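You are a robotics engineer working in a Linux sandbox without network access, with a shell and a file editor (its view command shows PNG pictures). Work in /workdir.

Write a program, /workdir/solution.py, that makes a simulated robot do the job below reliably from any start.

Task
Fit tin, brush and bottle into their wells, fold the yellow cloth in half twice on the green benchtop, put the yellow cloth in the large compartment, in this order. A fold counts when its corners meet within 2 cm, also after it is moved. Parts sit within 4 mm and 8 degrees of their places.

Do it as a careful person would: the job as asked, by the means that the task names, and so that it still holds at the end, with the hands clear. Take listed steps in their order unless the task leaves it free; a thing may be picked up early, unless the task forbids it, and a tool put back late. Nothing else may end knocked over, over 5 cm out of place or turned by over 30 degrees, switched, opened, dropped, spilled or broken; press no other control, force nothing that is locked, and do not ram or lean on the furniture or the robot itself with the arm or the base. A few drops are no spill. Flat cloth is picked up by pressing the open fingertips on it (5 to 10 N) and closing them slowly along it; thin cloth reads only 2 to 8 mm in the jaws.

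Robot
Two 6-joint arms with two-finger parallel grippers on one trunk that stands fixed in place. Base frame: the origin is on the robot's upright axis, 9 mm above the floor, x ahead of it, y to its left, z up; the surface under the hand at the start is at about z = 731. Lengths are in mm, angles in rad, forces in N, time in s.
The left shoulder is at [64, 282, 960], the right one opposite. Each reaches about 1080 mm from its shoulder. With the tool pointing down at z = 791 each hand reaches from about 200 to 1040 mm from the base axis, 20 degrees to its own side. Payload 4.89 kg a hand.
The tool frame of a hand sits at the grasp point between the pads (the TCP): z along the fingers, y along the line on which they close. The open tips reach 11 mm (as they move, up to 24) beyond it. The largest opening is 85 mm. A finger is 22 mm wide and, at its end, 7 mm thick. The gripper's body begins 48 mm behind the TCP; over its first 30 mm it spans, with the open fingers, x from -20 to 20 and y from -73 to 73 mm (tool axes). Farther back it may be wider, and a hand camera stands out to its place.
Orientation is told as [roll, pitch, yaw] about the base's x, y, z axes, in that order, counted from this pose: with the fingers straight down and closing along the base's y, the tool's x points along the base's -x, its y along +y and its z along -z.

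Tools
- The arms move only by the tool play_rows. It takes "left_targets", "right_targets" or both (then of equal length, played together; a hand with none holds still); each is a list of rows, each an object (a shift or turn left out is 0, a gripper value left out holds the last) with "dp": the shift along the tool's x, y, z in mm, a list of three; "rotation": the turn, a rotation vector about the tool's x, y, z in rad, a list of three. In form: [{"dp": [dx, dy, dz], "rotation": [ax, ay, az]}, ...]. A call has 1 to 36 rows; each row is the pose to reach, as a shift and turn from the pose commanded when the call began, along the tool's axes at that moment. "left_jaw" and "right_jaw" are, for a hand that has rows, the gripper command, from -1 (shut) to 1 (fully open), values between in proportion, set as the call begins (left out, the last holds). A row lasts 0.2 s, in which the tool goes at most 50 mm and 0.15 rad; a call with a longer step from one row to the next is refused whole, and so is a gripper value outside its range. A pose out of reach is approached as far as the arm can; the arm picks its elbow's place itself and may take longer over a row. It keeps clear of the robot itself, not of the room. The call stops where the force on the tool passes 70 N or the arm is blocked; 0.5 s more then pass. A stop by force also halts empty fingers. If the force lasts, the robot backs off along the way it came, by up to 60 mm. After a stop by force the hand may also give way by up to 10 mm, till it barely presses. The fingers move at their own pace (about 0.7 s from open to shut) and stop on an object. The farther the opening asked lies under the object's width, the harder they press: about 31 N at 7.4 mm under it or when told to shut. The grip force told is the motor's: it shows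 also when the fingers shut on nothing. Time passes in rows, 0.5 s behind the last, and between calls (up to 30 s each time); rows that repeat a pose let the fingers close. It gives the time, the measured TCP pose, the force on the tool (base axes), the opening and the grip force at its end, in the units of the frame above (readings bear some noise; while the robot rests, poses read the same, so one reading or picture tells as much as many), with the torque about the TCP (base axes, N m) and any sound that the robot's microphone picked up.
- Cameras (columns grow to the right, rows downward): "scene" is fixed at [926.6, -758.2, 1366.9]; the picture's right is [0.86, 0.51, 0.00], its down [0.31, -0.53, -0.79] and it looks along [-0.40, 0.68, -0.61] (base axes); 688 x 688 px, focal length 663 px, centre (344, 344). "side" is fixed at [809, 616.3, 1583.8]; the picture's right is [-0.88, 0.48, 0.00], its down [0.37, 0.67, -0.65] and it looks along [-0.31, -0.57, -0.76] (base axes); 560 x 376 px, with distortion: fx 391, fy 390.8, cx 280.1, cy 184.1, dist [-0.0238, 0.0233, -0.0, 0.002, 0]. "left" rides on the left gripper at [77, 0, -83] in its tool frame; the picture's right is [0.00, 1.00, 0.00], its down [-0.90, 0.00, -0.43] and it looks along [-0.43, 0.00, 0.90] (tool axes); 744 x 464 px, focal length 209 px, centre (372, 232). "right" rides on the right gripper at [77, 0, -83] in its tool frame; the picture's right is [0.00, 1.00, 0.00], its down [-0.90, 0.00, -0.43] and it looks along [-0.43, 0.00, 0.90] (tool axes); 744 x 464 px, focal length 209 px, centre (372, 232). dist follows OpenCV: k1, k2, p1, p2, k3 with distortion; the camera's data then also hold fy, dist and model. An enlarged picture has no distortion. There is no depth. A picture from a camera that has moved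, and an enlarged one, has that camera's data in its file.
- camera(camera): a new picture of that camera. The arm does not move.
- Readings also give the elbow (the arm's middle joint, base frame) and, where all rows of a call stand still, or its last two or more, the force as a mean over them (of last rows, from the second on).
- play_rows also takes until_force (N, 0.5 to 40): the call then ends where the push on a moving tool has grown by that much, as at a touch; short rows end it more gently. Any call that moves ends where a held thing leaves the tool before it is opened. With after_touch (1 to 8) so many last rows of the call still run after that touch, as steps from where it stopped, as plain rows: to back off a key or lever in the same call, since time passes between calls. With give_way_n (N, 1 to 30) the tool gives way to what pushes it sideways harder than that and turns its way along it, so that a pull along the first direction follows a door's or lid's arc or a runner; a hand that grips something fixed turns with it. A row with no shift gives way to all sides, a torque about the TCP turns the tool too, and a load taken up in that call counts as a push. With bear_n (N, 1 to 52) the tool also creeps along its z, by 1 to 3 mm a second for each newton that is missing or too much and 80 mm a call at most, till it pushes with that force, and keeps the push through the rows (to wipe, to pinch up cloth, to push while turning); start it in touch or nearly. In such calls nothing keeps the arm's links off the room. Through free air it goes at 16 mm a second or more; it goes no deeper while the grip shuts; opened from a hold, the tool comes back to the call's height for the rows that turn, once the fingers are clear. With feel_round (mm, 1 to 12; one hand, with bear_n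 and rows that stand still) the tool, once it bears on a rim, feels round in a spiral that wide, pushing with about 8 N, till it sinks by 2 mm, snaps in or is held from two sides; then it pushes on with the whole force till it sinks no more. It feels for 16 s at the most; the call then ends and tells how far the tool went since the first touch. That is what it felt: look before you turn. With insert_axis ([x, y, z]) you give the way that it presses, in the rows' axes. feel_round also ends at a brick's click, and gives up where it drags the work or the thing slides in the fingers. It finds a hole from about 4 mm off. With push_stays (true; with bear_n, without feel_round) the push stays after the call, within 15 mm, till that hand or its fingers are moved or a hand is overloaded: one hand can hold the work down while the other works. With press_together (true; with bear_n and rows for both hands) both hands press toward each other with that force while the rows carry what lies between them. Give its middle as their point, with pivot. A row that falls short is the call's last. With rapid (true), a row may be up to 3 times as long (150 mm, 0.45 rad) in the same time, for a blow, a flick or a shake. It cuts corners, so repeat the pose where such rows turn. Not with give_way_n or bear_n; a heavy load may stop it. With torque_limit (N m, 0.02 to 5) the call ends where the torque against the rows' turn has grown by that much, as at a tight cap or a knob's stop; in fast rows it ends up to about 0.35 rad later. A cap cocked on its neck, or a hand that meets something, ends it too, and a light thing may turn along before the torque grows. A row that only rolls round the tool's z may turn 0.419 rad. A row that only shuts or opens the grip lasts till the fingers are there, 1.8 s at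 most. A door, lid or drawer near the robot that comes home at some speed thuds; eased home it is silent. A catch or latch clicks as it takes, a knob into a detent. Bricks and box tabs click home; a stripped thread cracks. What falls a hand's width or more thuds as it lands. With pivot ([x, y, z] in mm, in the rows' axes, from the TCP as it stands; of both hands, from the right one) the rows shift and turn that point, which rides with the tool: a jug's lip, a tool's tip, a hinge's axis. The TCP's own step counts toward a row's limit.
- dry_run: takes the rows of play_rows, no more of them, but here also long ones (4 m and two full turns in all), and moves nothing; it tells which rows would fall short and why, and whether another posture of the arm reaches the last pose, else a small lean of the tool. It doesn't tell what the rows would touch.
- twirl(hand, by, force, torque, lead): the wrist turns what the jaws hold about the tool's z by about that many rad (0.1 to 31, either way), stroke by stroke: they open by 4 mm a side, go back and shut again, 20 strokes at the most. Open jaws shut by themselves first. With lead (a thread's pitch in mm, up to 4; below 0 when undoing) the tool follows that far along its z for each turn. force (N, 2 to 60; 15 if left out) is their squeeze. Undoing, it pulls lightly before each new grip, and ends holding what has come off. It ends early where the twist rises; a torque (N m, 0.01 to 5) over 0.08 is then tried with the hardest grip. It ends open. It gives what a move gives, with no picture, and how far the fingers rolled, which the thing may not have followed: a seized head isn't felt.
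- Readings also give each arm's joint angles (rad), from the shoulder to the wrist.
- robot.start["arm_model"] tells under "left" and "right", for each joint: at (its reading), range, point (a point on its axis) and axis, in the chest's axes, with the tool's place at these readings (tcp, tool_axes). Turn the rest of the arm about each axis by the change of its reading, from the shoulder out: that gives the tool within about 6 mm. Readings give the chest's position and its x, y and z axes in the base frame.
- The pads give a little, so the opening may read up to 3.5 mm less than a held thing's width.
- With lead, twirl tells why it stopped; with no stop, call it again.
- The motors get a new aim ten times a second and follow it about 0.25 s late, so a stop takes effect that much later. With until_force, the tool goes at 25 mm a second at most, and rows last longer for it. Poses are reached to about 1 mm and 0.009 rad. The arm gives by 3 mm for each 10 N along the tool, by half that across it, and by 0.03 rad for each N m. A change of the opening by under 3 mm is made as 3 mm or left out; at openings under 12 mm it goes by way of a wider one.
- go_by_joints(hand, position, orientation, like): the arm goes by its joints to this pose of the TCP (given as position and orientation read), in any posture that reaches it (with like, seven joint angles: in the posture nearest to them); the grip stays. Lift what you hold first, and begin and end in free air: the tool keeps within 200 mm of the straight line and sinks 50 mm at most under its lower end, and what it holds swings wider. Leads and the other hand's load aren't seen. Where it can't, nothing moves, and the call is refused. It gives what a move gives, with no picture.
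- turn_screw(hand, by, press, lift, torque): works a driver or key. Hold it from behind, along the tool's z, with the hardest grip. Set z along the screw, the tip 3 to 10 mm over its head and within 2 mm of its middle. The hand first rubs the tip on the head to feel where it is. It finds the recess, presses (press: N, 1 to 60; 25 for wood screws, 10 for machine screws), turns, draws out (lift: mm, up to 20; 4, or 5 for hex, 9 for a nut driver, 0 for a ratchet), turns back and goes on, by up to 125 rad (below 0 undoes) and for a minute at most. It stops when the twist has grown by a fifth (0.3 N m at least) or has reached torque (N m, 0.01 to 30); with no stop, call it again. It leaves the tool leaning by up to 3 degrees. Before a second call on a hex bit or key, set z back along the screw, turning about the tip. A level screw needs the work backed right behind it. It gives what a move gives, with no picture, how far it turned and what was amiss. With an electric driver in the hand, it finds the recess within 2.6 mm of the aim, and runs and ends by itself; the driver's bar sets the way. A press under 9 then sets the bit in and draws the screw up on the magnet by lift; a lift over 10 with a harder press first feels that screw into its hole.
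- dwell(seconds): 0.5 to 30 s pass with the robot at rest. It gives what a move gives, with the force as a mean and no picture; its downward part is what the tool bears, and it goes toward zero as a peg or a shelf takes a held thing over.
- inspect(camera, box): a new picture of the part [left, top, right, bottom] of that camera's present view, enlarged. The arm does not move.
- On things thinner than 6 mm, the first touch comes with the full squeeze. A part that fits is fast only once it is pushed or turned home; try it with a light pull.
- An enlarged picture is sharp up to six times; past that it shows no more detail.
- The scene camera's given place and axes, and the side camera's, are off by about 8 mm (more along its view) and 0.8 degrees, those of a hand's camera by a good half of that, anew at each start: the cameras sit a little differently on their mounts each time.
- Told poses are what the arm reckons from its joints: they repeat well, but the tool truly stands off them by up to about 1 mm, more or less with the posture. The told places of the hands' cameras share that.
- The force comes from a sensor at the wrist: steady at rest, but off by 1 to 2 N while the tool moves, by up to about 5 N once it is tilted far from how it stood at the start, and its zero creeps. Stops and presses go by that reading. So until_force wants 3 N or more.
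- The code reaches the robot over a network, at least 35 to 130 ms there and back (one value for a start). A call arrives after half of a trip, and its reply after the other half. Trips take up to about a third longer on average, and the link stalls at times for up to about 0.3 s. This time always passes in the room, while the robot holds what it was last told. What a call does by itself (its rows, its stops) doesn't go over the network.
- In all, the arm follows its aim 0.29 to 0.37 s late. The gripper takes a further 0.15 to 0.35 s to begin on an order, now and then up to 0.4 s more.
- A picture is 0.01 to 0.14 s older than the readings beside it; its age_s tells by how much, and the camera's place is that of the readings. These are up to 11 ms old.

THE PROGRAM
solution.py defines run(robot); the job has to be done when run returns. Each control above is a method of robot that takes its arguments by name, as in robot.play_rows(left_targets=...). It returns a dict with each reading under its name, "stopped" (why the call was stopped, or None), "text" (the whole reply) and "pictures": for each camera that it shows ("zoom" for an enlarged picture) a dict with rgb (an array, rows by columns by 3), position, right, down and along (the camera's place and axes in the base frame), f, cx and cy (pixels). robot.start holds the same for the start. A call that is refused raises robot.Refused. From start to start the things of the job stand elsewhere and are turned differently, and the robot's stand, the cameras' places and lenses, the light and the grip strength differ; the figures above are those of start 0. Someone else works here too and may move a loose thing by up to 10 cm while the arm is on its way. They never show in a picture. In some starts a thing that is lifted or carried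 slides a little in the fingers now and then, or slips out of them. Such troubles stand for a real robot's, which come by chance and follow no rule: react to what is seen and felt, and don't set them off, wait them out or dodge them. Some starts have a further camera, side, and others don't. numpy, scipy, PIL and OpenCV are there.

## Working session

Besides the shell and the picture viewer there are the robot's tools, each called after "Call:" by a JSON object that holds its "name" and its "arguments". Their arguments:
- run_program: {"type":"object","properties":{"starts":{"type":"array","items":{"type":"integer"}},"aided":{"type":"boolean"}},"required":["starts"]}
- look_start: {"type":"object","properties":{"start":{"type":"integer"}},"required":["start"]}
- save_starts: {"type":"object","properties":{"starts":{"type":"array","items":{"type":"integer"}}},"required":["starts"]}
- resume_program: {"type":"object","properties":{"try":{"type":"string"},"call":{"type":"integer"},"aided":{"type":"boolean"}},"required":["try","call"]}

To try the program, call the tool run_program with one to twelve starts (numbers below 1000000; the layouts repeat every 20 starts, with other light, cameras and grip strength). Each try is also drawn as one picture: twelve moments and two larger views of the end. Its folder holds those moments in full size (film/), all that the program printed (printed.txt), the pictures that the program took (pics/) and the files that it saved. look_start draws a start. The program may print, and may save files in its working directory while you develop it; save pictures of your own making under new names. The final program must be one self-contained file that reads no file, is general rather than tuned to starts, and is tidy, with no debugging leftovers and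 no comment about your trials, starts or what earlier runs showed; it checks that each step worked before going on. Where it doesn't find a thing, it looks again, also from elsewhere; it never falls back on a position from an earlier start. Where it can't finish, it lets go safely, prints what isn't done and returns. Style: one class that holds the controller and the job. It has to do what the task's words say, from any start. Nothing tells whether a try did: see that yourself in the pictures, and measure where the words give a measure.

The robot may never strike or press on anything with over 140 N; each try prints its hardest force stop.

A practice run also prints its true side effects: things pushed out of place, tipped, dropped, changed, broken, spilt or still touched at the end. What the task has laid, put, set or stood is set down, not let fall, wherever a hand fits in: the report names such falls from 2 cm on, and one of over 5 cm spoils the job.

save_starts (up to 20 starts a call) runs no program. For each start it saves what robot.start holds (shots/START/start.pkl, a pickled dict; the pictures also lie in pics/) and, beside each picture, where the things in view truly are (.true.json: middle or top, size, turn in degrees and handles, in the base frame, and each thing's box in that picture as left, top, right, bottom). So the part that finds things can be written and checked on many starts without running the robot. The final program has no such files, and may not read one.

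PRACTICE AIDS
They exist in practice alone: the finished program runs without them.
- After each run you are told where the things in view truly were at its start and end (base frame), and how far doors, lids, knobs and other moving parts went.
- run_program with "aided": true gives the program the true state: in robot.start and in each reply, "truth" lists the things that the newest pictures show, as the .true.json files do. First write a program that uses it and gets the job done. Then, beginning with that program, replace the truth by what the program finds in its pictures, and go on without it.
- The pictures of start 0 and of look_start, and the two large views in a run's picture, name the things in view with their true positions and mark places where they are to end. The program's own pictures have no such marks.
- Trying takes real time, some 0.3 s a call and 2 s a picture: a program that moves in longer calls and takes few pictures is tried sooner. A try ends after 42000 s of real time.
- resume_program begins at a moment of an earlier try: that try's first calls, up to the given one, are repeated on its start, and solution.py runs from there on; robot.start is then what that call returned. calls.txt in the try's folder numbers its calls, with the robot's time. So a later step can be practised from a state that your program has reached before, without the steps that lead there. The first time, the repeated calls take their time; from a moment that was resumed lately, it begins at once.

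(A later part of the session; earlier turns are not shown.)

```bash
cd /workdir && cat src/20_camera* src/30_survey*
```

```text
    # --------------------------------------------------------------- cameras

    @staticmethod
    def remounted(view, mount):
        """The view with its camera shifted and turned by `mount`, in the camera's own axes."""
        return dict(view, position=view["position"] + view["axes"] @ mount[:3],
                    axes=view["axes"] @ Rotation.from_rotvec(mount[3:]).as_matrix())

    def calibrated(self, view):
        return self.remounted(dict(view, **view["told"]), self.mount[view["hand"]])

    @staticmethod
    def project(view, xy, z):
        points = np.concatenate([xy, np.broadcast_to(z, xy.shape[:-1])[..., None]], -1)
        seen = (points - view["position"]) @ view["axes"]
        return view["centre"] + view["f"] * seen[..., :2] / np.maximum(seen[..., 2:], 1.0)

    @staticmethod
    def on_plane(view, pixels, z):
        rays = (pixels - view["centre"]) / view["f"] @ view["axes"][:, :2].T + view["axes"][:, 2]
        drop = np.asarray(z - view["position"][2])[..., None]
        return view["position"][:2] + rays[..., :2] * drop / rays[..., 2:]

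    @staticmethod
    def balanced(rgb):
        """The picture scaled so that the bench, its greenest large area, reads (1, 1, 1)."""
        image = cv2.GaussianBlur(np.float32(rgb), (0, 0), 0.7) + 6
        colours = cv2.resize(image, None, fx=0.2, fy=0.2, interpolation=cv2.INTER_AREA).reshape(-1, 3)
        colours = colours[colours[:, 1] > 0.45 * np.percentile(colours[:, 1], 85)]
        tint = np.log(colours[:, ::2] / colours[:, 1:2])
        bench = tint[:, 0] <= np.percentile(tint[:, 0], 15)
        for _ in range(3):
            distance = norm(tint - np.median(tint[bench], axis=0))
            bench = distance <= max(0.05, np.percentile(distance, 2))
        return image / np.median(colours[bench], axis=0)

    def look(self, hand, area=None, z=None):
        """A picture from a hand's camera, enlarged to the points `area` at height z if given."""
        if area is None:
            picture = self.robot.camera(camera=hand)["pictures"][hand]
        else:
            whole, here = self.robot.start["pictures"][hand], self.where(hand)
            size = vec(*whole["rgb"].shape[1::-1])
            axes = tool_axes(here)
            camera = dict(position=here[:3] + axes @ vec(77, 0, -83), f=whole["f"], centre=size / 2,
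                          axes=axes @ np.array([[0, -0.902, -0.432], [1, 0, 0], [0, -0.432, 0.902]]))
            pixels = self.project(self.remounted(camera, self.mount[hand]), area, z)
            low = np.clip(pixels.min(axis=0) - 3, 0, size - 40)
            high = np.clip(pixels.max(axis=0) + 3, low + 40, size)
            picture = self.robot.inspect(camera=hand, box=[int(v) for v in (*low, *high)])["pictures"]["zoom"]
        told = dict(position=vec(*picture["position"]),
                    axes=np.array([picture["right"], picture["down"], picture["along"]], float).T)
        return self.calibrated(dict(hand=hand, told=told, f=picture["f"], image=self.balanced(picture["rgb"]),
                                    centre=vec(picture["cx"], picture["cy"]) - 0.5))

    def vantage(self, hand, xy, height, yaw=None, spare=25.0):
        """A pose whose camera looks at xy from `height` over the bench, or from as near as it gets."""
        yaw = self.arm_bearing(hand, xy) if yaw is None else yaw
        ahead, homeward = heading(yaw), unit(self.arm_base(hand) + vec(450, 0) - xy)
        for shortfall in np.arange(0, 900, 10):
            eye = xy + shortfall * homeward
            q = pose(eye, self.bench_z + height, yaw, ahead * 0.9 * np.arctan2((xy - eye) @ ahead, height))
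            q[:3] -= tool_axes(q) @ vec(77, 0, -83)
            if self.spare_reach(hand, q) > spare:
                break
        return q

    def plan_view(self, view, middle, half, z, cell):
        """The picture laid onto a level plane: its colours, and the point that each cell stands for."""
        xs, ys = (np.arange(m - h, m + h + cell / 2, cell) for m, h in zip(middle, np.broadcast_to(half, 2)))
        points = np.dstack(np.meshgrid(xs, ys, indexing="ij"))
        pixels = np.float32(self.project(view, points, z))
        blur = 0.4 * cell * view["f"] / norm(view["position"] - [*middle, z])
        image = cv2.GaussianBlur(view["image"], (0, 0), blur) if blur > 0.6 else view["image"]
        colours = cv2.remap(image, pixels[..., 0], pixels[..., 1], cv2.INTER_LINEAR, borderValue=(0.01,) * 3)
        return colours, points

    @staticmethod
    def region(polygon, points):
        """The mask of a plan view's cells that lie within a polygon."""
        cells = (polygon - points[0, 0]) / (points[1, 1] - points[0, 0])
        return cv2.fillPoly(np.zeros(points.shape[:2], np.uint8), [np.int32(np.round(cells[:, ::-1]))], 1) > 0

    @staticmethod
    def tints(colours):
        """Masks for the bench's green and for the colours of the things on it."""
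        red, green, blue = np.moveaxis(np.log(colours), -1, 0)
        a, b = red - green, blue - green
        hue = np.degrees(np.arctan2(b - 0.12, a - 0.16))
        lit = colours.max(axis=-1) > 0.25
        warm = lit & (a - b > 0.2) & (a > 0.1)
        return dict(bench=(abs(a) < 0.075) & (abs(b) < 0.12) & (green > -0.9), warm=warm,
                    red=warm & (a > 0.45) & (hue > np.where(a > 0.62, -48, -36)), blue=lit & (b - a > 0.33),
                    pale=~warm & (a > 0.08) & (green > -0.3), dark=colours.max(axis=-1) < 0.62,
                    redness=a, yellowness=-b)

    @staticmethod
    def blobs(mask, points, least):
        """The outlines of a mask's patches of at least `least` square mm, largest first."""
        contours = cv2.findContours(np.uint8(mask), cv2.RETR_EXTERNAL, cv2.CHAIN_APPROX_NONE)[0]
        outlines = [np.float32(points[c[:, 0, 1], c[:, 0, 0]]) for c in contours]
        return sorted((o for o in outlines if cv2.contourArea(o) >= least), key=cv2.contourArea, reverse=True)

    @staticmethod
    def outline(half, middle=(0.0, 0.0), inward=False):
        """Points and normals [x, y, nx, ny] along a circle, or a rectangle if the halves differ."""
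        if half[0] == half[1]:
            normals = np.array([heading(a) for a in np.linspace(0, 2 * np.pi, 40, endpoint=False)])
            points = normals * half[0]
        else:
            corners = rectangle(half)
            sides = np.roll(corners, -1, axis=0) - corners
            shares = np.linspace(0.2, 0.8, 14) if min(half) < 30 else np.linspace(0.05, 0.95, 24)
            points = (corners[:, None] + sides[:, None] * shares[:, None]).reshape(-1, 2)
            normals = np.repeat(unit(turned(sides, -np.pi / 2)), len(shares), axis=0)
        return np.hstack([points + middle, -normals if inward else normals])

    def find_edges(self, view, image, outline, place, z, span):
        """The pixels where `image` falls most steeply along the normals of a placed outline."""
        points, normals = placed(outline[:, :2], place), turned(outline[:, 2:], place[2])
        steps = np.linspace(-span, span, 61)
        pixels = self.project(view, points[:, None] + steps[:, None] * normals[:, None], np.reshape(z, (-1, 1)))
        profile = ndimage.map_coordinates(image, [pixels[..., 1], pixels[..., 0]], order=1, mode="nearest")
        fall = -ndimage.gaussian_filter1d(profile, 2.0, axis=1, order=1, mode="nearest")
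        near_peak = abs(np.arange(len(steps)) - fall.argmax(axis=1)[:, None]) <= 9
        weight = np.maximum(fall - 0.6 * fall.max(axis=1, keepdims=True), 0) * near_peak + 1e-9
        offsets = weight @ steps / weight.sum(axis=1)
        return self.project(view, points + offsets[:, None] * normals, z)

    def edge_errors(self, view, edges, outline, place, z):
        gaps = self.on_plane(view, edges, z) - placed(outline[:, :2], place)
        return (gaps * turned(outline[:, 2:], place[2])).sum(axis=1)

    def fit_outline(self, view, image, outline, place, z, spans):
        """Fits a level outline to a picture's edges. Gives its place, the height that its size
        speaks for, the edges, and the share of them that lie on it."""
        guess = vec(*place, z)
        for span in spans:
            edges = self.find_edges(view, image, outline, guess[:3], guess[3], span)
            start = guess

            def errors(x):
                return np.append(self.edge_errors(view, edges, outline, x[:3], x[3]), 0.01 * (x - start))

            guess = least_squares(errors, start, loss="cauchy", f_scale=span / 6, x_scale=[1, 1, 0.02, 3]).x
        return guess[:3], guess[3], edges, np.mean(abs(errors(guess)[:-4]) < 0.6)

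    # ---------------------------------------------------- bench and box

    def survey(self):
        """Finds the bench, its height and the box, and calibrates both hand cameras on the box."""
        lookouts = {hand: pose((500, SIDE[hand] * 260), self.bench_z + 330, 0.0, (0.15, 0)) for hand in HANDS}
        self.move(lookouts, jaws={hand: OPEN for hand in HANDS}, rest=1)
        views = [self.look(hand) for hand in HANDS]
        self.map_bench(views)
        self.feel_bench(views)
        self.map_bench(views)
        self.box = self.search("the box", self.spot_box, views, "right")
        self.travel("right", self.vantage("right", self.box[:2], 330), OPEN, rest=1)
        self.box = self.search("the box", self.spot_box, [self.look("right")], "right")
        for hand in ("right", "left"):
            if not any(self.calibrate(hand) for _ in range(3)):
                raise RuntimeError(f"the {hand} camera could not be calibrated")
        self.map_bench([self.calibrated(view) for view in views])
        self.take_stock()

    def bare_bench(self, views):
        plans = [self.plan_view(view, (750, 0), (550, 1000), self.bench_z, 4.0) for view in views]
        bare = np.any([self.tints(colours)["bench"] for colours, _ in plans], axis=0)
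        return ndimage.binary_opening(bare, iterations=2), plans[0][1]

    def map_bench(self, views):
        patches = self.blobs(*self.bare_bench(views), least=150000)
        if not patches:
            raise RuntimeError("the green benchtop was not found")
        self.bench = cv2.convexHull(patches[0])[:, 0]

    def feel_bench(self, views):
        """Finds the bench's height by touching it in its widest bare area."""
        bare, points = self.bare_bench(views)
        room = ndimage.distance_transform_edt(bare) * (norm(points - self.arm_base("right")) < 820)
        spot = points[np.unravel_index(room.argmax(), room.shape)]
        self.travel("right", pose(spot, self.bench_z + 100, self.arm_bearing("right", spot)), opening=0)
        if not self.touch_down("right", self.bench_z - 20, step=5):
            raise RuntimeError("the benchtop was not felt")
        self.bench_z = self.where("right")[2] - tip_length(self.opening("right"))
        self.rise("right", 130)

    def search(self, name, spot, views=(), first="left"):
        """What `spot` finds in the given views or, failing that, in new ones from all over the bench."""
        for view in views:
            found = spot(view)
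            if found is not None:
                return found
        for x, y, yaw in ((400, 250, 0), (650, 200, 0), (480, 480, 0), (700, 0, 1.2), (700, 400, -1.2)):
            for hand in (first, OTHER[first]):
                self.travel(hand, self.vantage(hand, vec(x, SIDE[hand] * y), 400, yaw), OPEN, rest=1)
                found = spot(self.look(hand))
                if found is not None:
                    return found
        raise RuntimeError(f"{name} was not found")

    def spot_box(self, view):
        """The rough place of the insert: a pale warm rectangle with the dark compartment beside it."""
        z = self.bench_z + INSERT_HEIGHT
        colours, points = self.plan_view(view, *BENCH_AREA, z, 2.0)
        tints = self.tints(colours)
        for patch in self.blobs(tints["warm"] & ~tints["dark"], points, least=7000):
            middle, short, long = extent(patch)
            if not (62 < norm(short) < 105 and 175 < norm(long) < 240):
                continue
            for angle in (bearing(short), bearing(-short)):
                place = vec(*middle, angle)
                floor = self.plan_view(view, placed((-120, 0), place), 40, z, 4.0)[0]
                if self.tints(floor)["dark"].mean() > 0.6 and not self.tints(floor)["bench"].mean() > 0.2:
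                    return place
        return None

    def insert_outline(self):
        wells = [self.outline(part["well_half"], (0, part["well"]), inward=True)
                 for name, part in PARTS.items() if name not in self.seated]
        return np.vstack([self.outline(INSERT_HALF)] + wells)

    def look_at_insert(self, hand):
        return self.look(hand, self.insert_top(25), self.bench_z + INSERT_HEIGHT)

    def fit_insert(self, view, rough):
        image, z = view["image"][..., 0], self.bench_z + INSERT_HEIGHT
        starts = [self.fit_outline(view, image, self.outline(INSERT_HALF), rough, z, (14, 6))[:2],
                  self.fit_outline(view, image, self.insert_outline(), rough, z, (7,))[:2]]
        return max((self.fit_outline(view, image, self.insert_outline(), *start, (3, 2)) for start in starts),
                   key=lambda fit: fit[3])

    def calibrate(self, hand):
        """Finds how the camera sits on the hand from views of the insert with the wrist turned."""
        views = []
        for twist, height in ((-1.5, 290), (0.0, 330), (1.5, 290), (0.0, 190)):
            yaw = self.arm_bearing(hand, self.box) + twist
            near = hand == "right"
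            self.travel(hand, self.vantage(hand, self.box[:2], height + (0 if near else 70), yaw,
                                           spare=25 if near else 70), OPEN, rest=2)
            views.append(self.look_at_insert(hand))
        z, outline = self.bench_z + INSERT_HEIGHT, self.insert_outline()
        start = guess = np.append(np.zeros(6), self.box)
        box_trust = vec(0.01, 0.01, 1.0) if hand == "right" else vec(3.0, 3.0, 300.0)
        trust = np.concatenate([[0.6] * 3, [300.0] * 3, box_trust])
        for _ in range(2):
            edges = [self.fit_insert(self.calibrated(view), guess[6:])[2] for view in views]

            def errors(x):
                return np.concatenate([self.edge_errors(self.remounted(dict(view, **view["told"]), x[:6]),
                                                        found, outline, x[6:], z)
                                       for view, found in zip(views, edges)])

            def weighed(x):
                misses = errors(x)
                return np.append(misses / np.sqrt(np.hypot(1, misses / 0.4)), trust * (x - start) * 0.3)

            guess = least_squares(weighed, guess, x_scale=[1, 1, 1, 0.005, 0.005, 0.005, 1, 1, 0.01]).x
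            self.mount[hand] = guess[:6]
        if np.median(abs(errors(guess)).reshape(len(views), -1), axis=1).max() > 0.8:
            self.mount[hand] = np.zeros(6)
            self.box = self.search("the box", self.spot_box, [self.look(hand)], "right")
            return False
        if hand == "right":
            self.box = guess[6:]
        return True

    def measure_box(self):
        """Measures the box afresh from above its insert."""
        for _ in range(4):
            yaw = self.easy_yaw("right", self.box, self.box[2])
            self.travel("right", self.vantage("right", self.box[:2], 240, yaw), OPEN, rest=2)
            view = self.look_at_insert("right")
            place, z, _, share = self.fit_insert(view, self.box)
            if share > 0.5 and abs(z - self.bench_z - INSERT_HEIGHT) < 4:
                self.box = place
                return
            self.box = self.search("the box", self.spot_box, [self.look("right")], "right")
        raise RuntimeError("the box could not be measured")
```

```bash
cd /workdir && cat dev.py exp/z0.py exp/z2.py; cat exp/cl.py; cat a10.py a9.py
```

```text
# ---------------- development harness (not part of the final program)
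import pickle, time, traceback, functools, base64, zlib
np.set_printoptions(precision=2, suppress=True, linewidth=220)
_LOG = open('log.txt', 'w')
def log(*a):
    _LOG.write(' '.join(str(x) for x in a) + '\n'); _LOG.flush()
def brief(x):
    if isinstance(x, dict) and 'image' in x: return f"<view {x.get('n')}>"
    if isinstance(x, dict): return '{' + ', '.join(f'{k}:{brief(v)}' for k, v in x.items()) + '}'
    if isinstance(x, np.ndarray): return str(x).replace('\n', '') if x.size <= 16 else f'<{x.shape}>'
    if isinstance(x, (tuple, list)): return '(' + ', '.join(brief(v) for v in x[:8]) + ')'
    if isinstance(x, (float, np.floating)): return '%.2f' % x
    if callable(x): return 'fn'
    return str(x)
class Spy:
    def __init__(s, robot):
        s.robot = robot; s.start = robot.start; s.Refused = robot.Refused; s.n = 0; s.truth = {}; s.pic = None; s.note(robot.start)
    def note(s, r):
        for x in r.get('truth') or []: s.truth[x['name']] = x
        if r.get('pictures'): s.pic = list(r['pictures'].values())[0]
    def __getattr__(s, name):
        def call(**kw):
            r = getattr(s.robot, name)(**kw); s.n += 1; s.note(r)
            if r.get('stopped') and 'as much as was asked' not in r['stopped']: log('   STOP', s.n, r['stopped'])
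            extra = [l for l in r['text'].split('\n') if 'sound' in l or 'heard' in l or 'short' in l or 'felt' in l]
            if extra and name != 'dry_run': log('   TEXT', s.n, [l[:10] + l[l.find('('):][:75] if '(' in l else l for l in extra])
            return r
        return call
class Dev(BootCareJob):
    depth = 0
    def __init__(s, robot):
        super().__init__(Spy(robot))
    def state(s): return {k: v for k, v in s.__dict__.items() if k not in ('robot', 'reading', 'depth') and not callable(v)}
    def mark(s, tag):
        pickle.dump(dict(state=s.state(), call=s.robot.n, start={k: ({c: {a: (b if a != 'rgb' else b.shape) for a, b in p.items()} for c, p in v.items()} if k == 'pictures' else v) for k, v in s.robot.start.items() if k in ('arm_model', 'pictures')}), open(f'mark_{tag}.pk', 'wb')); log('MARK', tag, 'call', s.robot.n)
    def restore(s, blob):
        d = pickle.loads(zlib.decompress(base64.b64decode(blob))); s.__dict__.update(d['state'])
        st = dict(s.robot.start); st['arm_model'] = d['start']['arm_model']
        st['pictures'] = {c: dict(p, rgb=np.zeros(p['rgb'], np.uint8)) for c, p in d['start']['pictures'].items()}
        s.robot.start = st
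        s.reading = s.robot.dwell(seconds=0.5)
    def look(s, hand, *a, **k):
        v = super().look(hand, *a, **k); v['n'] = s.robot.n
        cv2.imwrite(f'v{s.robot.n:03d}.png', s.robot.pic['rgb'][:, :, ::-1])
        pickle.dump(dict(view={k: x for k, x in v.items() if k != 'image'}, truth=dict(s.robot.truth), state=s.state(), where={h: s.where(h) for h in HANDS}, width={h: s.opening(h) for h in HANDS}), open(f'v{s.robot.n:03d}.pkl', 'wb'))
        return v
    def true(s, key):
        for n, t in s.robot.truth.items():
            if key in n: return t
    def tell(s, key):
        t = s.true(key)
        return '' if not t else str({k: t[k] for k in ('centre', 'yaw', 'tilt', 'own_corners', 'lies_open', 'top_z', 'top') if k in t}).replace('.0', '').replace("'", '')
def trace(*names):
    for name in names:
        def make(name, f):
            @functools.wraps(f)
            def g(s, *a, **k):
                s.depth += 1
                try: r = f(s, *a, **k)
                finally: s.depth -= 1
                key = next((x for x in a if isinstance(x, str) and x in PARTS), None)
                log(' ' * s.depth + f"[{s.robot.n} {s.reading['time']:.0f}s] {name}({', '.join(brief(x) for x in a)}) -> {brief(r)}", s.tell(key) if key else '')
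                return r
            return g
        setattr(Dev, name, make(name, getattr(Dev, name)))
def guarded(f):
    def run(robot):
        s = Dev(robot); t = time.time()
        try: f(s)
        except Exception: log(traceback.format_exc()); print(traceback.format_exc().strip().split('\n')[-1][:200])
        log('END', s.reading['time'], 'real', time.time() - t, 'cpu', time.process_time())
    return run
def cheat(s):
    t = s.true('benchtop'); s.bench_z = t['top'][2]; a = np.radians(t['yaw'] + 90)
    s.bench = placed(rectangle((345, 610)), vec(*t['top'][:2], a))
    s.box = vec(*(vec(*s.true('care box')['centre'][:2]) + 103 * heading(a)), a)
    s.T = vec(*t['top'][:2], a)
def tplace(s, name):
    t = s.true(name); return vec(*t['centre'][:2], np.radians(t['yaw']))
def after(name, g):
    f = getattr(Dev, name)
    def w(s, *a, **k):
        r = f(s, *a, **k); g(s, r, *a); return r
    setattr(Dev, name, w)
def before(name, g):
    f = getattr(Dev, name)
    def w(s, *a, **k):
        g(s, *a); return f(s, *a, **k)
    setattr(Dev, name, w)
import os
RUN = int(os.path.basename(os.getcwd())[:3]); START = int(os.path.basename(os.getcwd()).split('start')[1])
def tovu(s, p): return turned(np.asarray(p)[..., :2] - s.T[:2], -s.T[2])
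def own(s): return np.array(s.true('cloth')['own_corners'])
def now(s): return f"[{s.robot.n} {s.reading['time']:.0f}s]"
def fmt(P): return ' '.join('(%d %d %d)' % tuple(np.round(x)) for x in P)
def vuz(s): c = own(s); return np.column_stack([tovu(s, c), c[:, 2] - s.bench_z])
def R(s, tag):
    if not getattr(s, 'folding', 0): return
    p = vuz(s)[s.order]; base = p[0, :2].copy()
    if s.folding == 1: p[:2, :2] -= base; p[2:, :2] -= p[3, :2].copy(); log('REL', tag, fmt(p), 'base', base.round())
    else: p[:, :2] -= base; log('REL', tag, fmt(p), 'xy %d' % norm(p[:, None, :2] - p[None, :, :2]).max(), '3d %d' % norm(p[:, None] - p[None]).max(), 'base', base.round())
def _sv(s, *a): t = s.true('benchtop'); s.T = vec(*t['top'][:2], np.radians(t['yaw'] + 90))
before('survey', _sv); after('survey', lambda s, r: (log('places', s.places, 'z err %.1f' % (s.bench_z - s.true('benchtop')['top'][2])), s.mark('survey')))
def _fo(s, r, view, image, outline, place, z, spans):
    if spans == (8, 4, 2): log('    fit dz %.1f share %.2f' % (r[1] - z, r[3]))
after('fit_outline', _fo)
trace('locate', 'fit_part', 'take', 'carry', 'lower_into_well', 'sits_in_well', 'stand_up', 'set_aside', 'search', 'nudge')
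after('lying_place', lambda s, r, name, *a: r is not None and log('LYING', r, s.tell(name)))
after('calibrate', lambda s, r, h: r or log('CALIBRATION FAILED', h))
def _mb(s, r):
    t = s.true('care box'); log(now(s), 'box', s.box, 'err', (placed(BOX_MIDDLE, s.box) - t['centre'][:2]).round(1))
after('measure_box', _mb)
def _see(s, r, *a):
    outline = r[0]; cs, stray = s.cloth_corners(outline)
    pickle.dump(dict(outline=outline, own=own(s), z=s.bench_z, view=s.robot.n, stage=s.stage, open=s.true('cloth')['lies_open'], let_go_at=s.let_go_at), open(f'o{s.robot.n:03d}.pk', 'wb'))
    log('SEE', now(s), fmt(vuz(s)), 'open', s.true('cloth')['lies_open'], 'quad', norm(cs - np.roll(cs, -1, 0)).round(), 'stray %.0f' % stray, np.round([-depth_inside(outline, c) for c in cs]) if stray < 50 else '')
after('see_cloth', _see)
def _pp(s, r, hand, point, *a):
    d = norm(own(s)[:, :2] - point); s.picks = dict(getattr(s, 'picks', None) or {}, **{hand: '%s%d:%d' % (hand[0], d.argmin(), d.min())})
after('pinch_pose', _pp)
def _pinch(s, r, G, *a):
    if getattr(s, 'folding', 0): log('WIDTHS', [s.opening(h) for h in G]); R(s, 'pinch')
    else: log('  pinch', [(getattr(s, 'picks', None) or {}).get(h) for h in G], [s.opening(h) for h in G])
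after('pinch', _pinch)
after('lay_out', lambda s, r: log('  lay_out', r, np.round(norm(s.let_go_at[0] - s.let_go_at[-1]))))
after('trail', lambda s, r, *a: log('  trail')); after('iron', lambda s, r, *a: log('  iron'))
def _spread(s, *a): s.folding = 0; s.picks = {}
before('spread', _spread); before('shake_out', lambda s: (_spread(s), log('REOPEN')))
def _flat(s, r, *a):
    s.cycle = getattr(s, 'cycle', -1) + 1
    if r is not None: s.corners = r; s.mark(f'flat{s.cycle}')
after('spread', _flat)
def _bf(s, fold, c):
    s.folding = 1 if fold['carried'][0] == 2 else 2; s.corners = c
    if s.folding == 1: o = own(s)[:, :2]; s.order = [int(norm(o - c[i]).argmin()) for i in (3, 2, 1, 0)]
    else: s.mark(f'once{s.cycle}')
    s.own0 = own(s)
before('fold_over', _bf)
after('fold_over', lambda s, r, *a: R(s, 'fold%d' % s.folding) if r else log('LOST'))
after('plan_fold', lambda s, r, *a: log('plan', None if r is None else brief((list(r), [norm(p[1][4:]) for p in r.values()]))))
def _cs(s, r, hand, corner, *a):
    i = norm(s.own0[:, :2] - corner).argmin(); log('  shift', hand, turned(r, -s.T[2]).round(1), 'true', turned(own(s)[i, :2] - corner, -s.T[2]).round(1), 'moved', turned((own(s) - s.own0)[i, :2], -s.T[2]).round(1))
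after('corner_shift', _cs)
before('grip', lambda s, jaws, *a: list(jaws.values()) == [20, 20] and R(s, 'down'))
before('iron', lambda s, *a: R(s, 'released'))
after('pull', lambda s, r, *a: R(s, 'pulled'))
after('draw_in', lambda s, r, *a: R(s, 'stowed'))
after('judge_fold', lambda s, r, *a: log('JUDGE excess %.0f short %.0f' % (r[1], depth_inside(r[0], r[2]))))
def _st(s, c, *a): s.corners = c; s.mark(f'twice{s.cycle}')
before('stow', _st); after('stow', lambda s, r, *a: (log('STOW', r, now(s)), s.mark(f'boxed{s.cycle}')))
before('pack_cloth', lambda s: s.mark('parts'))
def verdict(s):
    for name in PARTS:
        t = s.true(name); log('VERDICT', name, (vec(*t['centre'][:2]) - s.well(name)[:2]).round(1), 'foot %.0f' % (t['foot_top_z'][0] - s.bench_z), 'tilt', t['tilt'])
def misdrop(name, offset, height):
    real = Dev.lower_into_well; done = []
    def f(s, n, standing):
        if n != name or done: return real(s, n, standing)
        done.append(1); w = s.well(n); g = pose(w[:2] + turned(offset, s.box[2]), standing, s.easy_yaw('right', w, w[2]))
        s.carry('right', n, g); s.move({'right': at_height(g, standing + height)}, until_force=5); log('MISDROP', name)
    Dev.lower_into_well = f
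@guarded
def run(s):
    if START == 29: misdrop('brush', (55, 0), 44)
    try: s.run()
    finally: verdict(s); R(s, 'final')
def quick_parts(s):
    for name in PARTS:
        part = PARTS[name]
        for _ in range(5):
            p = tplace(s, name); w = s.well(name); t = s.true(name)
            if norm((p - w)[:2]) < 4 or t['tilt'] > 10 or t['foot_top_z'][0] > s.bench_z + 2: break
            for n in PARTS:
                if n not in s.seated: s.places[n] = tplace(s, n)
            h = s.hand_for(p)
            g = pose(p, s.bench_z + part['tips'] + tip_length(part['width']), s.grasp_yaw(h, name, p))
            s.travel(h, at_height(g, g[2] + 65), part['width'] + 16)
            if norm((tplace(s, name) - p)[:2]) > 3: continue
            s.move({h: g}, step=15); s.grip({h: 0})
            if h == 'left': s.hand_over(name)
            else: s.insert(name, vec(0, 0, 0))
        s.seated.append(name); log(name, s.tell(name), s.well(name))
def vu(s, v, u): return placed((v, u), s.T)
def tovu(s, p): return turned(np.asarray(p)[..., :2] - s.T[:2], -s.T[2])
def own(s): return np.array(s.true('cloth')['own_corners'])
def say(s, tag):
    c = own(s); t = s.true('cloth')
    log(f"[{s.robot.n} {s.reading['time']:.0f}s] {tag}:", ' '.join('(%d %d %d)' % (*tovu(s, p), p[2] - s.bench_z) for p in c), 'open', t.get('lies_open'), 'top', t['top_z'] - s.bench_z,
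        '|', ' '.join('%s(%d %d %d) w%.1f F%s' % (h[0], *tovu(s, tip(s, h)), tip(s, h)[2] - s.bench_z, s.opening(h), np.round(s.reading[h + '_ft_force']).astype(int)) for h in HANDS))
def tip(s, h):
    q = s.where(h); return q[:3] + 23.8 * tool_axes(q)[:, 2]
def tips(s, xy, height, yaw, lean=(0, 0)):
    q = pose(xy, s.bench_z + height, yaw, lean); q[:3] -= 23.8 * tool_axes(q)[:, 2]; return q
def reaching(s, h, xy, height, yaw, lean=(0, 0)):
    for k in np.arange(0, 0.9, 0.03):
        q = tips(s, xy, height, yaw, lean + k * unit(xy - s.arm_base(h)))
        if s.spare_reach(h, q) > 15: break
    return q
def up(q, d): return at_height(q, q[2] + d)
def pinch(s, grips, gap=40, force=7, steps=(0,), drop=100):
    s.move({h: s.way_to(h, up(q, drop)) for h, q in grips.items()}, jaws={h: gap for h in grips})
    for h, q in grips.items():
        s.move({h: up(q, 12)}, step=15 if drop < 60 else 5, **({} if drop < 60 else dict(until_force=4)))
    s.grip({h: gap for h in grips}, rows=6, bear_n=force)
    for w in steps: s.grip({h: w for h in grips}, rows=6 if len(steps) == 1 else 3, bear_n=force)
def snap(s, tag, cam='scene', half=330, at=None):
    if cam not in s.robot.start['pictures']: cam = 'scene'
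    p = s.robot.start['pictures'][cam]
    c = vec(*s.true('cloth')['centre']) if at is None else at; d = c - p['position']; z = d @ p['along']
    x, y, r = p['cx'] + p['f'] * (d @ p['right']) / z, p['cy'] + p['f'] * (d @ p['down']) / z, p['f'] * half / z
    H, W = p['rgb'].shape[:2]
    box = [int(np.clip(x - r, 0, W - 40)), int(np.clip(y - r * .8, 0, H - 40)), int(np.clip(x + r, 40, W)), int(np.clip(y + r * .8, 40, H))]
    cv2.imwrite(f'{tag}.png', s.robot.inspect(camera=cam, box=box)['pictures']['zoom']['rgb'][:, :, ::-1])
def overhead(s, xy, h='left', height=420, half=260):
    s.travel(h, s.vantage(h, xy, height, s.easy_yaw(h, xy, s.T[2])), OPEN, rest=1)
    return s.look(h, placed(rectangle((half * .8, half)), vec(*xy, s.T[2])), s.bench_z)
def clear_parts(s):
    spots = [vu(s, v, u) for v, u in ((-300, 570), (-200, 570), (-300, 470), (-100, 570), (0, 570), (100, 570))]
    for name in PARTS:
        part = PARTS[name]
        for _ in range(3):
            p = tplace(s, name); t = s.true(name)
            if tovu(s, p)[1] > 330: break
            for n in PARTS: s.places[n] = tplace(s, n)
            g = pose(p, s.bench_z + 4 + tip_length(part['width']), s.grasp_yaw('left', name, p))
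            s.travel('left', at_height(g, g[2] + 75), part['width'] + 16)
            if norm((tplace(s, name) - p)[:2]) > 3: continue
            s.move({'left': g}, step=15); s.grip({'left': 0})
            spot = next(x for x in spots if min(norm(x - tplace(s, n)[:2]) for n in PARTS) > 85)
            e = pose(spot, g[2] + 20, s.arm_bearing('left', spot))
            s.move({'left': [up(g, 100), up(e, 80), e]}); s.grip({'left': 85}, rows=3); s.rise('left', 130)
def one_drag(s, h, g, yaw, path):
    pinch(s, {h: reaching(s, h, g, 0, s.easy_yaw(h, g, yaw))}); say(s, 'pinched1')
    y = s.where(h)[3]
    s.move({h: [up(s.where(h), 40)] + [reaching(s, h, p[:2], p[2], y) for p in path]}, step=25); say(s, 'dragged')
def both(s, v, half, height, u0=30, turn=0.0):
    return {h: reaching(s, h, vu(s, v, u0 + SIDE[h] * half), height, s.T[2] + turn * SIDE[h]) for h in HANDS}
def tipshot(s, h, tag):
    cv2.imwrite(f'{tag}.png', s.robot.inspect(camera=h, box=[300, 215, 444, 305])['pictures']['zoom']['rgb'][:, :, ::-1])
def dry(s, goals):
    call = {}
    for h, q in goals.items():
        start = s.where(h); axes = tool_axes(start); way = np.vstack([start, q]); rows = []
        for a, b in zip(way, way[1:]): rows += [a + (b - a) * k for k in (0.5, 1)]
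        call[h + '_targets'] = [dict(dp=(axes.T @ (p[:3] - start[:3])).tolist(), rotation=Rotation.from_matrix(axes.T @ tool_axes(p)).as_rotvec().tolist()) for p in rows]
    return s.robot.robot.dry_run(**call)['text']
def fold(s, pairs, od=15, oe=20, gap=40, apex=0.42, short=15, low=8, tilt=0.0, spread=(0, 0), tag='f', lean_end=0.0):
    c = own(s)[:, :2]; grips = {}; info = {}
    hands = list(pairs)
    P = {h: pairs[h][0](c) for h in hands}; Q = {h: pairs[h][1](c) for h in hands}
    for h, sp in zip(hands, spread):
        o = hands[1 - hands.index(h)]
        d = unit(Q[h] - P[h]); e = unit(P[o] - P[h]); g = P[h] + od * d + oe * e
        n = turned(d, np.pi / 2); n = n * np.sign(n @ e)
        grips[h] = tips(s, g, 0, s.easy_yaw(h, g, bearing(n), 2 * np.pi), sp * n); info[h] = (d, n, sp * n)
    log(dry(s, {h: [up(q, 100), q] for h, q in grips.items()}))
    pinch(s, grips, gap=gap, drop=50); say(s, 'pinched')
    c = own(s)[:, :2]; path = {}
    for h in hands:
        d, n, lean = info[h]; start = tip(s, h)[:2]; end = pairs[h][1](c) + oe * n - short * d; L = norm(end - start)
        path[h] = [tips(s, start + (end - start) * k, z, grips[h][3], lean + k * lean_end * d) for k, z in ((0.03, 25), (0.3, apex * L * 0.85), (0.5, apex * L), (0.7, apex * L * 0.75), (0.9, 40))]
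    s.move(path, step=20, rest=1); say(s, 'near')
    for h in hands: s.look(h)
    c = own(s)[:, :2]
    s.move({h: tips(s, pairs[h][1](c) + oe * info[h][1] - short * info[h][0], low, grips[h][3], info[h][2] + lean_end * info[h][0]) for h in hands}, step=10, rest=1); say(s, 'down')
    for h in hands: tipshot(s, h, f'{tag}_{h}_a')
    s.grip({h: 40 for h in hands}); say(s, 'open')
    for h in hands: tipshot(s, h, f'{tag}_{h}_b')
    s.move({h: at_height(s.where(h), s.bench_z + 90) for h in hands}, step=10); say(s, 'up')
def packet(s):
    c = own(s); t = np.array(s.true('cloth')['corners'])
    D = norm(c[:, None] - c[None]); log('   own gaps', [round(D[i, j]) for i in range(4) for j in range(i)], 'outline', [tuple(tovu(s, p).round()) for p in t].__repr__().replace('np.float64', '').replace('.0', ''))
def fold_one(s, h, P, Q, od=15, gap=40, apex=0.42, short=18, low=10, tag='g', lean_end=0.0, force=7):
    d = unit(Q - P); g = P + od * d; yaw = s.easy_yaw(h, g, bearing(d) + np.pi / 2)
    c0 = own(s)[:, :2]; far = np.argsort(norm(c0 - Q))[:2]
    pinch(s, {h: tips(s, g, 0, yaw)}, gap=gap, drop=50, force=force); say(s, 'pinched'); tipshot(s, h, f'{tag}_0')
    start = tip(s, h)[:2]; end = Q + (own(s)[far, :2] - c0[far]).mean(0) - short * d; L = norm(end - start)
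    path = [tips(s, start + (end - start) * k, z, yaw, k * lean_end * d) for k, z in ((0.03, 25), (0.3, apex * L * 0.85), (0.5, apex * L), (0.7, apex * L * 0.75), (0.9, 45))]
    s.move({h: path[:3]}, step=20, rest=1); say(s, 'apex'); snap(s, f'{tag}_1', half=200)
    s.move({h: path[3:]}, step=20, rest=1); say(s, 'near'); s.look(h)
    end = Q + (own(s)[far, :2] - c0[far]).mean(0) - short * d
    s.move({h: tips(s, end, low, yaw, lean_end * d)}, step=10, rest=1); say(s, 'down'); snap(s, f'{tag}_2', half=150)
    s.grip({h: 60}); say(s, 'open')
    s.move({h: at_height(s.where(h), s.bench_z + 110)}, step=10); say(s, 'up'); packet(s); snap(s, f'{tag}_3', half=150)
def pat(s, h, xy, yaw, force=5):
    s.move({h: s.way_to(h, tips(s, xy, 35, yaw))}, jaws={h: 0}); s.touch_down(h, s.bench_z + 20, force, 5); s.grip({h: 0}, rows=3, bear_n=force); say(s, 'pressed')
    s.move({h: tips(s, xy, 60, yaw)}, step=15, rest=2); say(s, 'patted'); packet(s)
def stow(s, h, P, d, od=18, gap=50, tag='h', L=155):
    g = P + od * d; yaw = s.easy_yaw(h, g, bearing(d) + np.pi / 2)
    s.move({OTHER[h]: s.way_to(OTHER[h], s.rest_pose(OTHER[h]))})
    pinch(s, {h: tips(s, g, 0, yaw)}, gap=gap, drop=70); say(s, 'pinched'); tipshot(s, h, f'{tag}_0')
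    mid = placed(COMPARTMENT_MIDDLE, s.box); D = heading(s.box[2] + wrap(bearing(d) - s.box[2] + np.pi / 4, 2 * np.pi) // (np.pi / 2) * (np.pi / 2)); y2 = yaw + wrap(bearing(D) - bearing(d))
    s.move({h: [tips(s, g + 15 * d, 40, yaw), tips(s, g + 90 * d, 140, yaw), tips(s, g + 110 * d, 215, yaw)]}, step=20, rest=1); say(s, 'hang'); packet(s); snap(s, f'{tag}_1', half=200)
    s.move({h: tips(s, mid + 80 * D, 215, y2)}, step=25, rest=2); say(s, 'over'); packet(s)
    s.move({h: [tips(s, mid + x * D, z, y2) for x, z in ((80, 160), (55, 135), (-20, 65), (-55, 22))]}, step=15, rest=1); say(s, 'laid'); snap(s, f'{tag}_2', half=200)
    s.grip({h: 50}); s.move({h: at_height(s.where(h), s.bench_z + 130)}, step=15); say(s, 'up'); packet(s); snap(s, f'{tag}_3', half=200)
def fold2h(s, P, Q, track, od=12, oe=20, gap=40, apex=0.42, low=8, spread=0.0, tag='f', outward=True, bias=0):
    """P, Q: {hand: corner}; track: {hand: own corner index whose shift tells the target's shift}"""
    grips = {}; info = {}; c0 = own(s)[:, :2]
    for h in HANDS:
        d = unit(Q[h] - P[h]); e = unit(P[OTHER[h]] - P[h]); g = P[h] + od * d + oe * e
        n = turned(d, np.pi / 2); n = n * np.sign(n @ e); yaw = s.easy_yaw(h, g, bearing(n), 2 * np.pi if outward else np.pi)
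        for k in np.arange(spread, 0.6, 0.03) if spread else np.arange(0, -0.6, -0.03):
            grips[h] = tips(s, g, 0, yaw, k * n)
            if s.spare_reach(h, grips[h]) > 12: break
        info[h] = (d, n, k * n)
    log(dry(s, {h: [up(q, 100), q] for h, q in grips.items()})[:300], [info[h][2] for h in HANDS])
    pinch(s, grips, gap=gap, drop=50); say(s, 'pinched')
    for h in HANDS: tipshot(s, h, f'{tag}_{h}_0')
    path = {}; flap = {}
    T = lambda h: Q[h] + own(s)[track[h], :2] - c0[track[h]]
    for h in HANDS:
        d, n, lean = info[h]; start = tip(s, h)[:2]; flap[h] = norm(Q[h] - P[h]) - (T(h) - start) @ d
        end = T(h) + oe * n - flap[h] * d; L = norm(end - start)
        path[h] = [reaching(s, h, start + (end - start) * k, z, grips[h][3], lean) for k, z in ((0.03, 25), (0.3, apex * L * 0.85), (0.5, apex * L), (0.7, apex * L * 0.75), (0.9, 40))]
    log('flap', flap)
    s.move(path, step=20, rest=1); say(s, 'near')
    s.move({h: reaching(s, h, T(h) + oe * info[h][1] - (flap[h] + bias) * info[h][0], low, grips[h][3], info[h][2]) for h in HANDS}, step=10, rest=1); say(s, 'down')
    for h in HANDS: tipshot(s, h, f'{tag}_{h}_1')
    s.grip({h: 70 for h in HANDS}); say(s, 'open')
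    for h in HANDS: tipshot(s, h, f'{tag}_{h}_2')
    s.move({h: at_height(s.where(h), s.bench_z + 90) for h in HANDS}, step=10); say(s, 'up'); packet(s)
def drag_in(s, P, d, od=14, gap=50, tag='h'):
    h = 'right'; g = P + od * d; yaw = s.easy_yaw(h, g, bearing(d) + np.pi / 2)
    s.move({OTHER[h]: s.way_to(OTHER[h], s.rest_pose(OTHER[h]))})
    pinch(s, {h: tips(s, g, 0, yaw)}, gap=gap, drop=70); say(s, 'pinched'); tipshot(s, h, f'{tag}_0')
    mid = placed(COMPARTMENT_MIDDLE, s.box); D = heading(s.box[2] + np.pi / 2); y2 = yaw + wrap(bearing(D) - bearing(d))
    s.move({h: [tips(s, g - 10 * d, 25, yaw), tips(s, mid + 150 * D, 48, y2)]}, step=15, rest=1); say(s, 'at rim'); packet(s); snap(s, f'{tag}_1', half=200)
    s.move({h: [tips(s, mid + 40 * D, 48, y2), tips(s, mid - 10 * D, 30, y2)]}, step=15, rest=1); say(s, 'over'); packet(s); snap(s, f'{tag}_2', half=200)
    s.move({h: [tips(s, mid - 55 * D, 18, y2)]}, step=15, rest=1); say(s, 'laid'); packet(s)
    s.grip({h: 50}); s.move({h: at_height(s.where(h), s.bench_z + 130)}, step=15); say(s, 'up'); packet(s); snap(s, f'{tag}_3', half=200)
def quad(s):
    t = np.array(s.true('cloth')['corners'])[:, :2]; m = t.mean(0)
    return {('far' if p[0] > 0 else 'near') + ('L' if p[1] > 0 else 'R'): x for x, p in zip(t, turned(t - m, -s.T[2]))}
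import sys,glob,re
for f in sorted(glob.glob(f'runs/{sys.argv[1]}*/log.txt')):
    out=[];sees=0;last=''
    for l in open(f):
        l=l.strip()
        if l.startswith('SEE'): sees+=1
        elif l.startswith('MARK flat'): out.append(f'S{sees}'); sees=0
        elif l.startswith('WIDTHS') and out and out[-1].startswith('w'): out[-1]+='+'
        elif l.startswith('plan None'): out.append('NOPLAN')
        elif l.startswith('WIDTHS'): out.append('w')
        elif l.startswith('REL') and l.split()[1] in('fold1','fold2','pulled','stowed'):
            P=[[int(x) for x in p.split()] for p in re.findall(r'\(([^)]*)\)',l)]; tag=dict(fold1='F1:',fold2='F2:',pulled='p',stowed='B:')[l.split()[1]]
            if out[-1]=='w': out.pop()
            m=re.search(r'xy (\d+) 3d (\d+)',l)
            out.append(f'{tag}{m[1]}/{m[2]}' if m else f'{tag}({P[1][0]},{P[1][1]};{P[2][0]},{P[2][1]})')
        elif l.startswith('JUDGE'): p=l.split(); out[-1]+=f'[e{p[2]} s{p[4]}]'; sees=0
        elif l.startswith('LOST'): out.append('LOST')
        elif l.startswith('REOPEN'): out.append(f'(S{sees})|' if sees else '|'); sees=-1
        elif l.startswith('STOW'): out.append(l.split()[1])
    print(f.split('/')[1][4:].replace('start',''),' '.join(out)[:int(sys.argv[2]) if len(sys.argv)>2 else 2000])
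import sys,pickle,cv2,numpy as np
from core import *
import core
np.set_printoptions(precision=2,suppress=True,linewidth=200)
def loadv(v):
    d=pickle.load(open(v+'.pkl','rb')); rgb=cv2.imread(v+'.png')[:,:,::-1]
    s=BootCareJob.__new__(BootCareJob); s.__dict__.update(d['state']); return s,dict(d['view'],image=s.balanced(rgb)),d
if __name__=='__main__':
  for st in range(12):
    L=[loadv(f'runs/053_start{st}/v{n:03d}') for n in (11,13,15,17)]; s=L[0][0]; it=iter(L)
    s.arm_bearing=lambda *a:0; s.travel=lambda *a,**k:0; s.vantage=lambda *a,**k:0; s.look_at_insert=lambda h:next(it)[1]; s.search=lambda *a:s.box; s.look=lambda h:0
    old=np.median; rec=[]
    def med(x,axis=None):
        r=old(x,axis=axis); rec.append(r); return r
    core.np.median=med; ok=s.calibrate('right'); core.np.median=old
    t=L[0][2]['truth']; print(st,ok,rec[-1],'bench err %.1f'%(s.bench_z-t['green benchtop']['top'][2]),s.mount['right'][:3],s.mount['right'][3:]*1000,[ (round(f[1]-s.bench_z,1),round(f[3],2)) for f in (s.fit_insert(s.calibrated(l[1]),s.box) for l in L)].__repr__().replace('np.float64',''))
```

```bash
cd /workdir && python3 a10.py 060 700; ls runs | tail -40; ls runs/060_start23 | head -50; cat runs/060_start23/printed.txt | head -30
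```

```text
21 S6 F1:(-1,0;-8,10)[e-6 s8] w++ F2:32/33[e13 s9] | S4 F1:(4,-3;3,-3)[e-8 s3] w++ F2:31/31[e14 s15] | S5 F1:(-20,-2;-22,13)[e9 s6] | S4 F1:(-19,-1;-16,12)[e28 s7] | S8 F1:(1,3;-2,8)[e9 s7] | S5 F1:(15,-2;-1,-6)[e-3 s5] w+ F2:12/18[e-11 s2] B:14/17[e10 s16] False | S13 F1:(-9,-14;-22,1)[e11 s2] | S9 F1:(-23,-14;-25,10)[e-7 s6] F2:37/43[e-9 s30] p36/46[e-7 s10] B:40/47[e9 s32] False | S8 F1:(-1,-6;0,-5)[e-5 s5] w++ F2:37/39[e26 s24] | S12 F1:(-11,2;-23,15)[e-6 s8] F2:32/33[e16 s24] | S15 F1:(14,-7;0,-5)[e-7 s14] w++ F2:38/38[e5 s27] p34/34[e34 s32] | S7 F1:(7,-7;0,-7)[e-5 s1] w++ F2:188/191[e31 s12] |
22 S7 F1:(5,2;1,1)[e-4 s2] F2:22/26[e-6 s17] p19/20[e-0 s15] p21/23[e-4 s14] p18/20[e-5 s14] | S10 F1:(11,-6;6,-7)[e-6 s9] w+ F2:26/26[e-3 s12] B:29/29[e14 s16] False | S4 F1:(7,-4;3,0)[e-4 s2] F2:16/24[e-6 s18] p14/22[e-7 s15] p12/21[e-7 s12] B:14/26[e3 s21] False | S6 F1:(1,-3;0,-2)[e-4 s2] F2:175/175[e27 s3] | S11 F1:(3,-2;9,-1)[e-5 s3] F2:171/172[e23 s6] | (S16)| S15 F1:(-18,-1;-11,12)[e24 s2] | S7 F1:(-5,-4;4,0)[e-7 s2] F2:17/21[e-3 s7] B:21/25[e1 s16] True
23 S4 F1:(2,-1;-1,1)[e-7 s2] F2:12/15[e-8 s8] B:9/14[e-2 s13] True
24 S14 F1:(-6,-1;5,3)[e-7 s1] F2:9/13[e-3 s8] B:6/6[e4 s10] True
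25 
26 S13 F1:(-25,3;-10,38)[e28 s18] | S14 F1:(13,-3;-1,-3)[e-6 s1] w++ F2:16/16[e-13 s6] B:20/20[e-5 s16] False | S6 F1:(-1,-39;-16,-4)[e-3 s14] p(0,-39;-15,-5)[e2 s11] | S6 F1:(-23,5;-16,9)[e26 s8] | S11 F1:(-7,-7;12,17)[e48 s10] | S16 F1:(-30,-11;-24,8)[e8 s9] | S9 F1:(-20,4;-20,14)[e25 s3] | S7 F1:(-28,-1;6,24)[e9 s32] p(-28,3;5,15)[e32 s12] | S9 F1:(-1,-2;-31,11)[e17 s6] | S13 F1:(7,7;7,0)[e-6 s10] F2:41/42[e18 s15] | S8 F1:(4,4;8,1)[e-5 s5] F2:22/25[e-6 s2] B:22/27[e1 s8] True
27 S4 F1:(-2,-2;1,-1)[e-9 s4] w+ F2:14/14[e-3 s4] B:8/10[e-9 s2] True
28 S4 F1:(-4,-4;2,-5)[e-8 s0] w++ LOST[e-5 s2] w++ F2:20/20[e-7 s24] p18/18[e-8 s20] p16/16[e-12 s19] p16/16[e-13 s18] | S5 F1:(-18,-8;7,-7)[e-2 s2] w++ F2:197/198[e32 s5] | S7 F1:(-2,-2;0,-2)[e-5 s6] F2:11/13[e-11 s2] B:17/23 False (S1)| S5 F1:(1,-8;1,-1)[e-5 s7] F2:38/38[e21 s27] | S8 F1:(-29,-4;-7,1)[e21 s4] | S10 F1:(-9,-5;11,-6)[e-6 s2] w++ LOST[e-5 s11] w++ LOST[e6 s35] | S11 F1:(4,-10;-3,13)[e0 s28] p(5,-10;-2,12)[e7 s22] p(5,-10;-3,10)[e7 s22] p(5,-10;-3,10)[e12 s20] | S7 F1:(10,-7;-2,-5)[e-4 s1] F2:37/37[e2 s19] p38/38[e6 s20] p38/38[e4 s19] p37/37[e7 s19] | S5 F1:(1,-5;0,-5)[e-6 s2] w++ F2:13/20[e-10 s2] B:20/25[e2 s16] True
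29 S7 F1:(1,5;3,3)[e-3 s1] F2:15/15[e-9 s3] B:11/14[e5 s11] True
30 S9 F1:(1,-1;0,-4)[e-5 s3] w+ F2:16/19[e-3 s7] B:22/25[e10 s15] False | S7 F1:(4,-4;3,4)[e-9 s18] p(2,-3;3,4)[e-8 s9] F2:25/27[e3 s6] | S6 F1:(-28,-13;3,2)[e1 s8] | S7 F1:(-5,-15;-2,-6)[e-8 s6] w++ F2:19/21[e0 s19] p21/22[e3 s17] p21/22[e3 s18] p23/23[e-1 s20] | S7 F1:(-2,-6;-5,-13)[e-6 s1] w+ F2:38/38[e-5 s25] p37/38[e1 s27] p33/34[e2 s25] p26/30[e2 s25] | S8 F1:(-12,-14;-29,4)[e16 s33] | S7 F1:(14,-4;-8,7)[e-5 s13] w++ LOST[e-4 s15] w++ LOST[e-2 s16] F2:20/20[e-9 s5] B:19/23[e-3 s18] True
31 S12 F1:(5,0;1,0)[e-2 s3] F2:18/20[e-5 s7] B:14/20[e7 s17] False | S4 F1:(10,-1;21,7)[e-1 s20] p(11,1;16,7)[e-0 s20] p(13,3;17,8)[e-1 s23] p(13,2;16,9)[e1 s22] | S4 F1:(0,1;2,-2)[e-5 s1] w+ F2:17/18[e16 s11] | S7 F1:(2,-3;7,5)[e-9 s4] F2:12/15[e-4 s1] B:10/13[e-7 s14] True
33 S14 F1:(6,0;0,5)[e11 s7] | S13 F1:(4,8;-5,8)[e-4 s8] w++ F2:10/10[e-10 s2] B:10/10[e-7 s13] True
054_start12
054_start15
054_start19
054_start2
054_start3
054_start7
054_start8
055_start12
056_start0
056_start1
056_start15
056_start19
056_start2
056_start3
056_start7
056_start8
057_start0
057_start2
057_start7
057_start8
057_start9
058_start0
058_start2
058_start7
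058_start8
058_start9
059_start0
059_start9
060_start21
060_start22
060_start23
060_start24
060_start25
060_start26
060_start27
060_start28
060_start29
060_start30
060_start31
060_start33
calls.txt
film
film.png
log.txt
mark_boxed0.pk
mark_flat0.pk
mark_once0.pk
mark_parts.pk
mark_survey.pk
mark_twice0.pk
o175.pk
o191.pk
o207.pk
o236.pk
o268.pk
o300.pk
o317.pk
pics
printed.txt
solution.py
v002.pkl
v002.png
v003.pkl
v003.png
v009.pkl
v009.png
v011.pkl
v011.png
v013.pkl
v013.png
v015.pkl
v015.png
v017.pkl
v017.png
v020.pkl
v020.png
v022.pkl
v022.png
v024.pkl
v024.png
v026.pkl
v026.png
v028.pkl
v028.png
v031.pkl
v031.png
v033.pkl
v033.png
v034.pkl
v034.png
```

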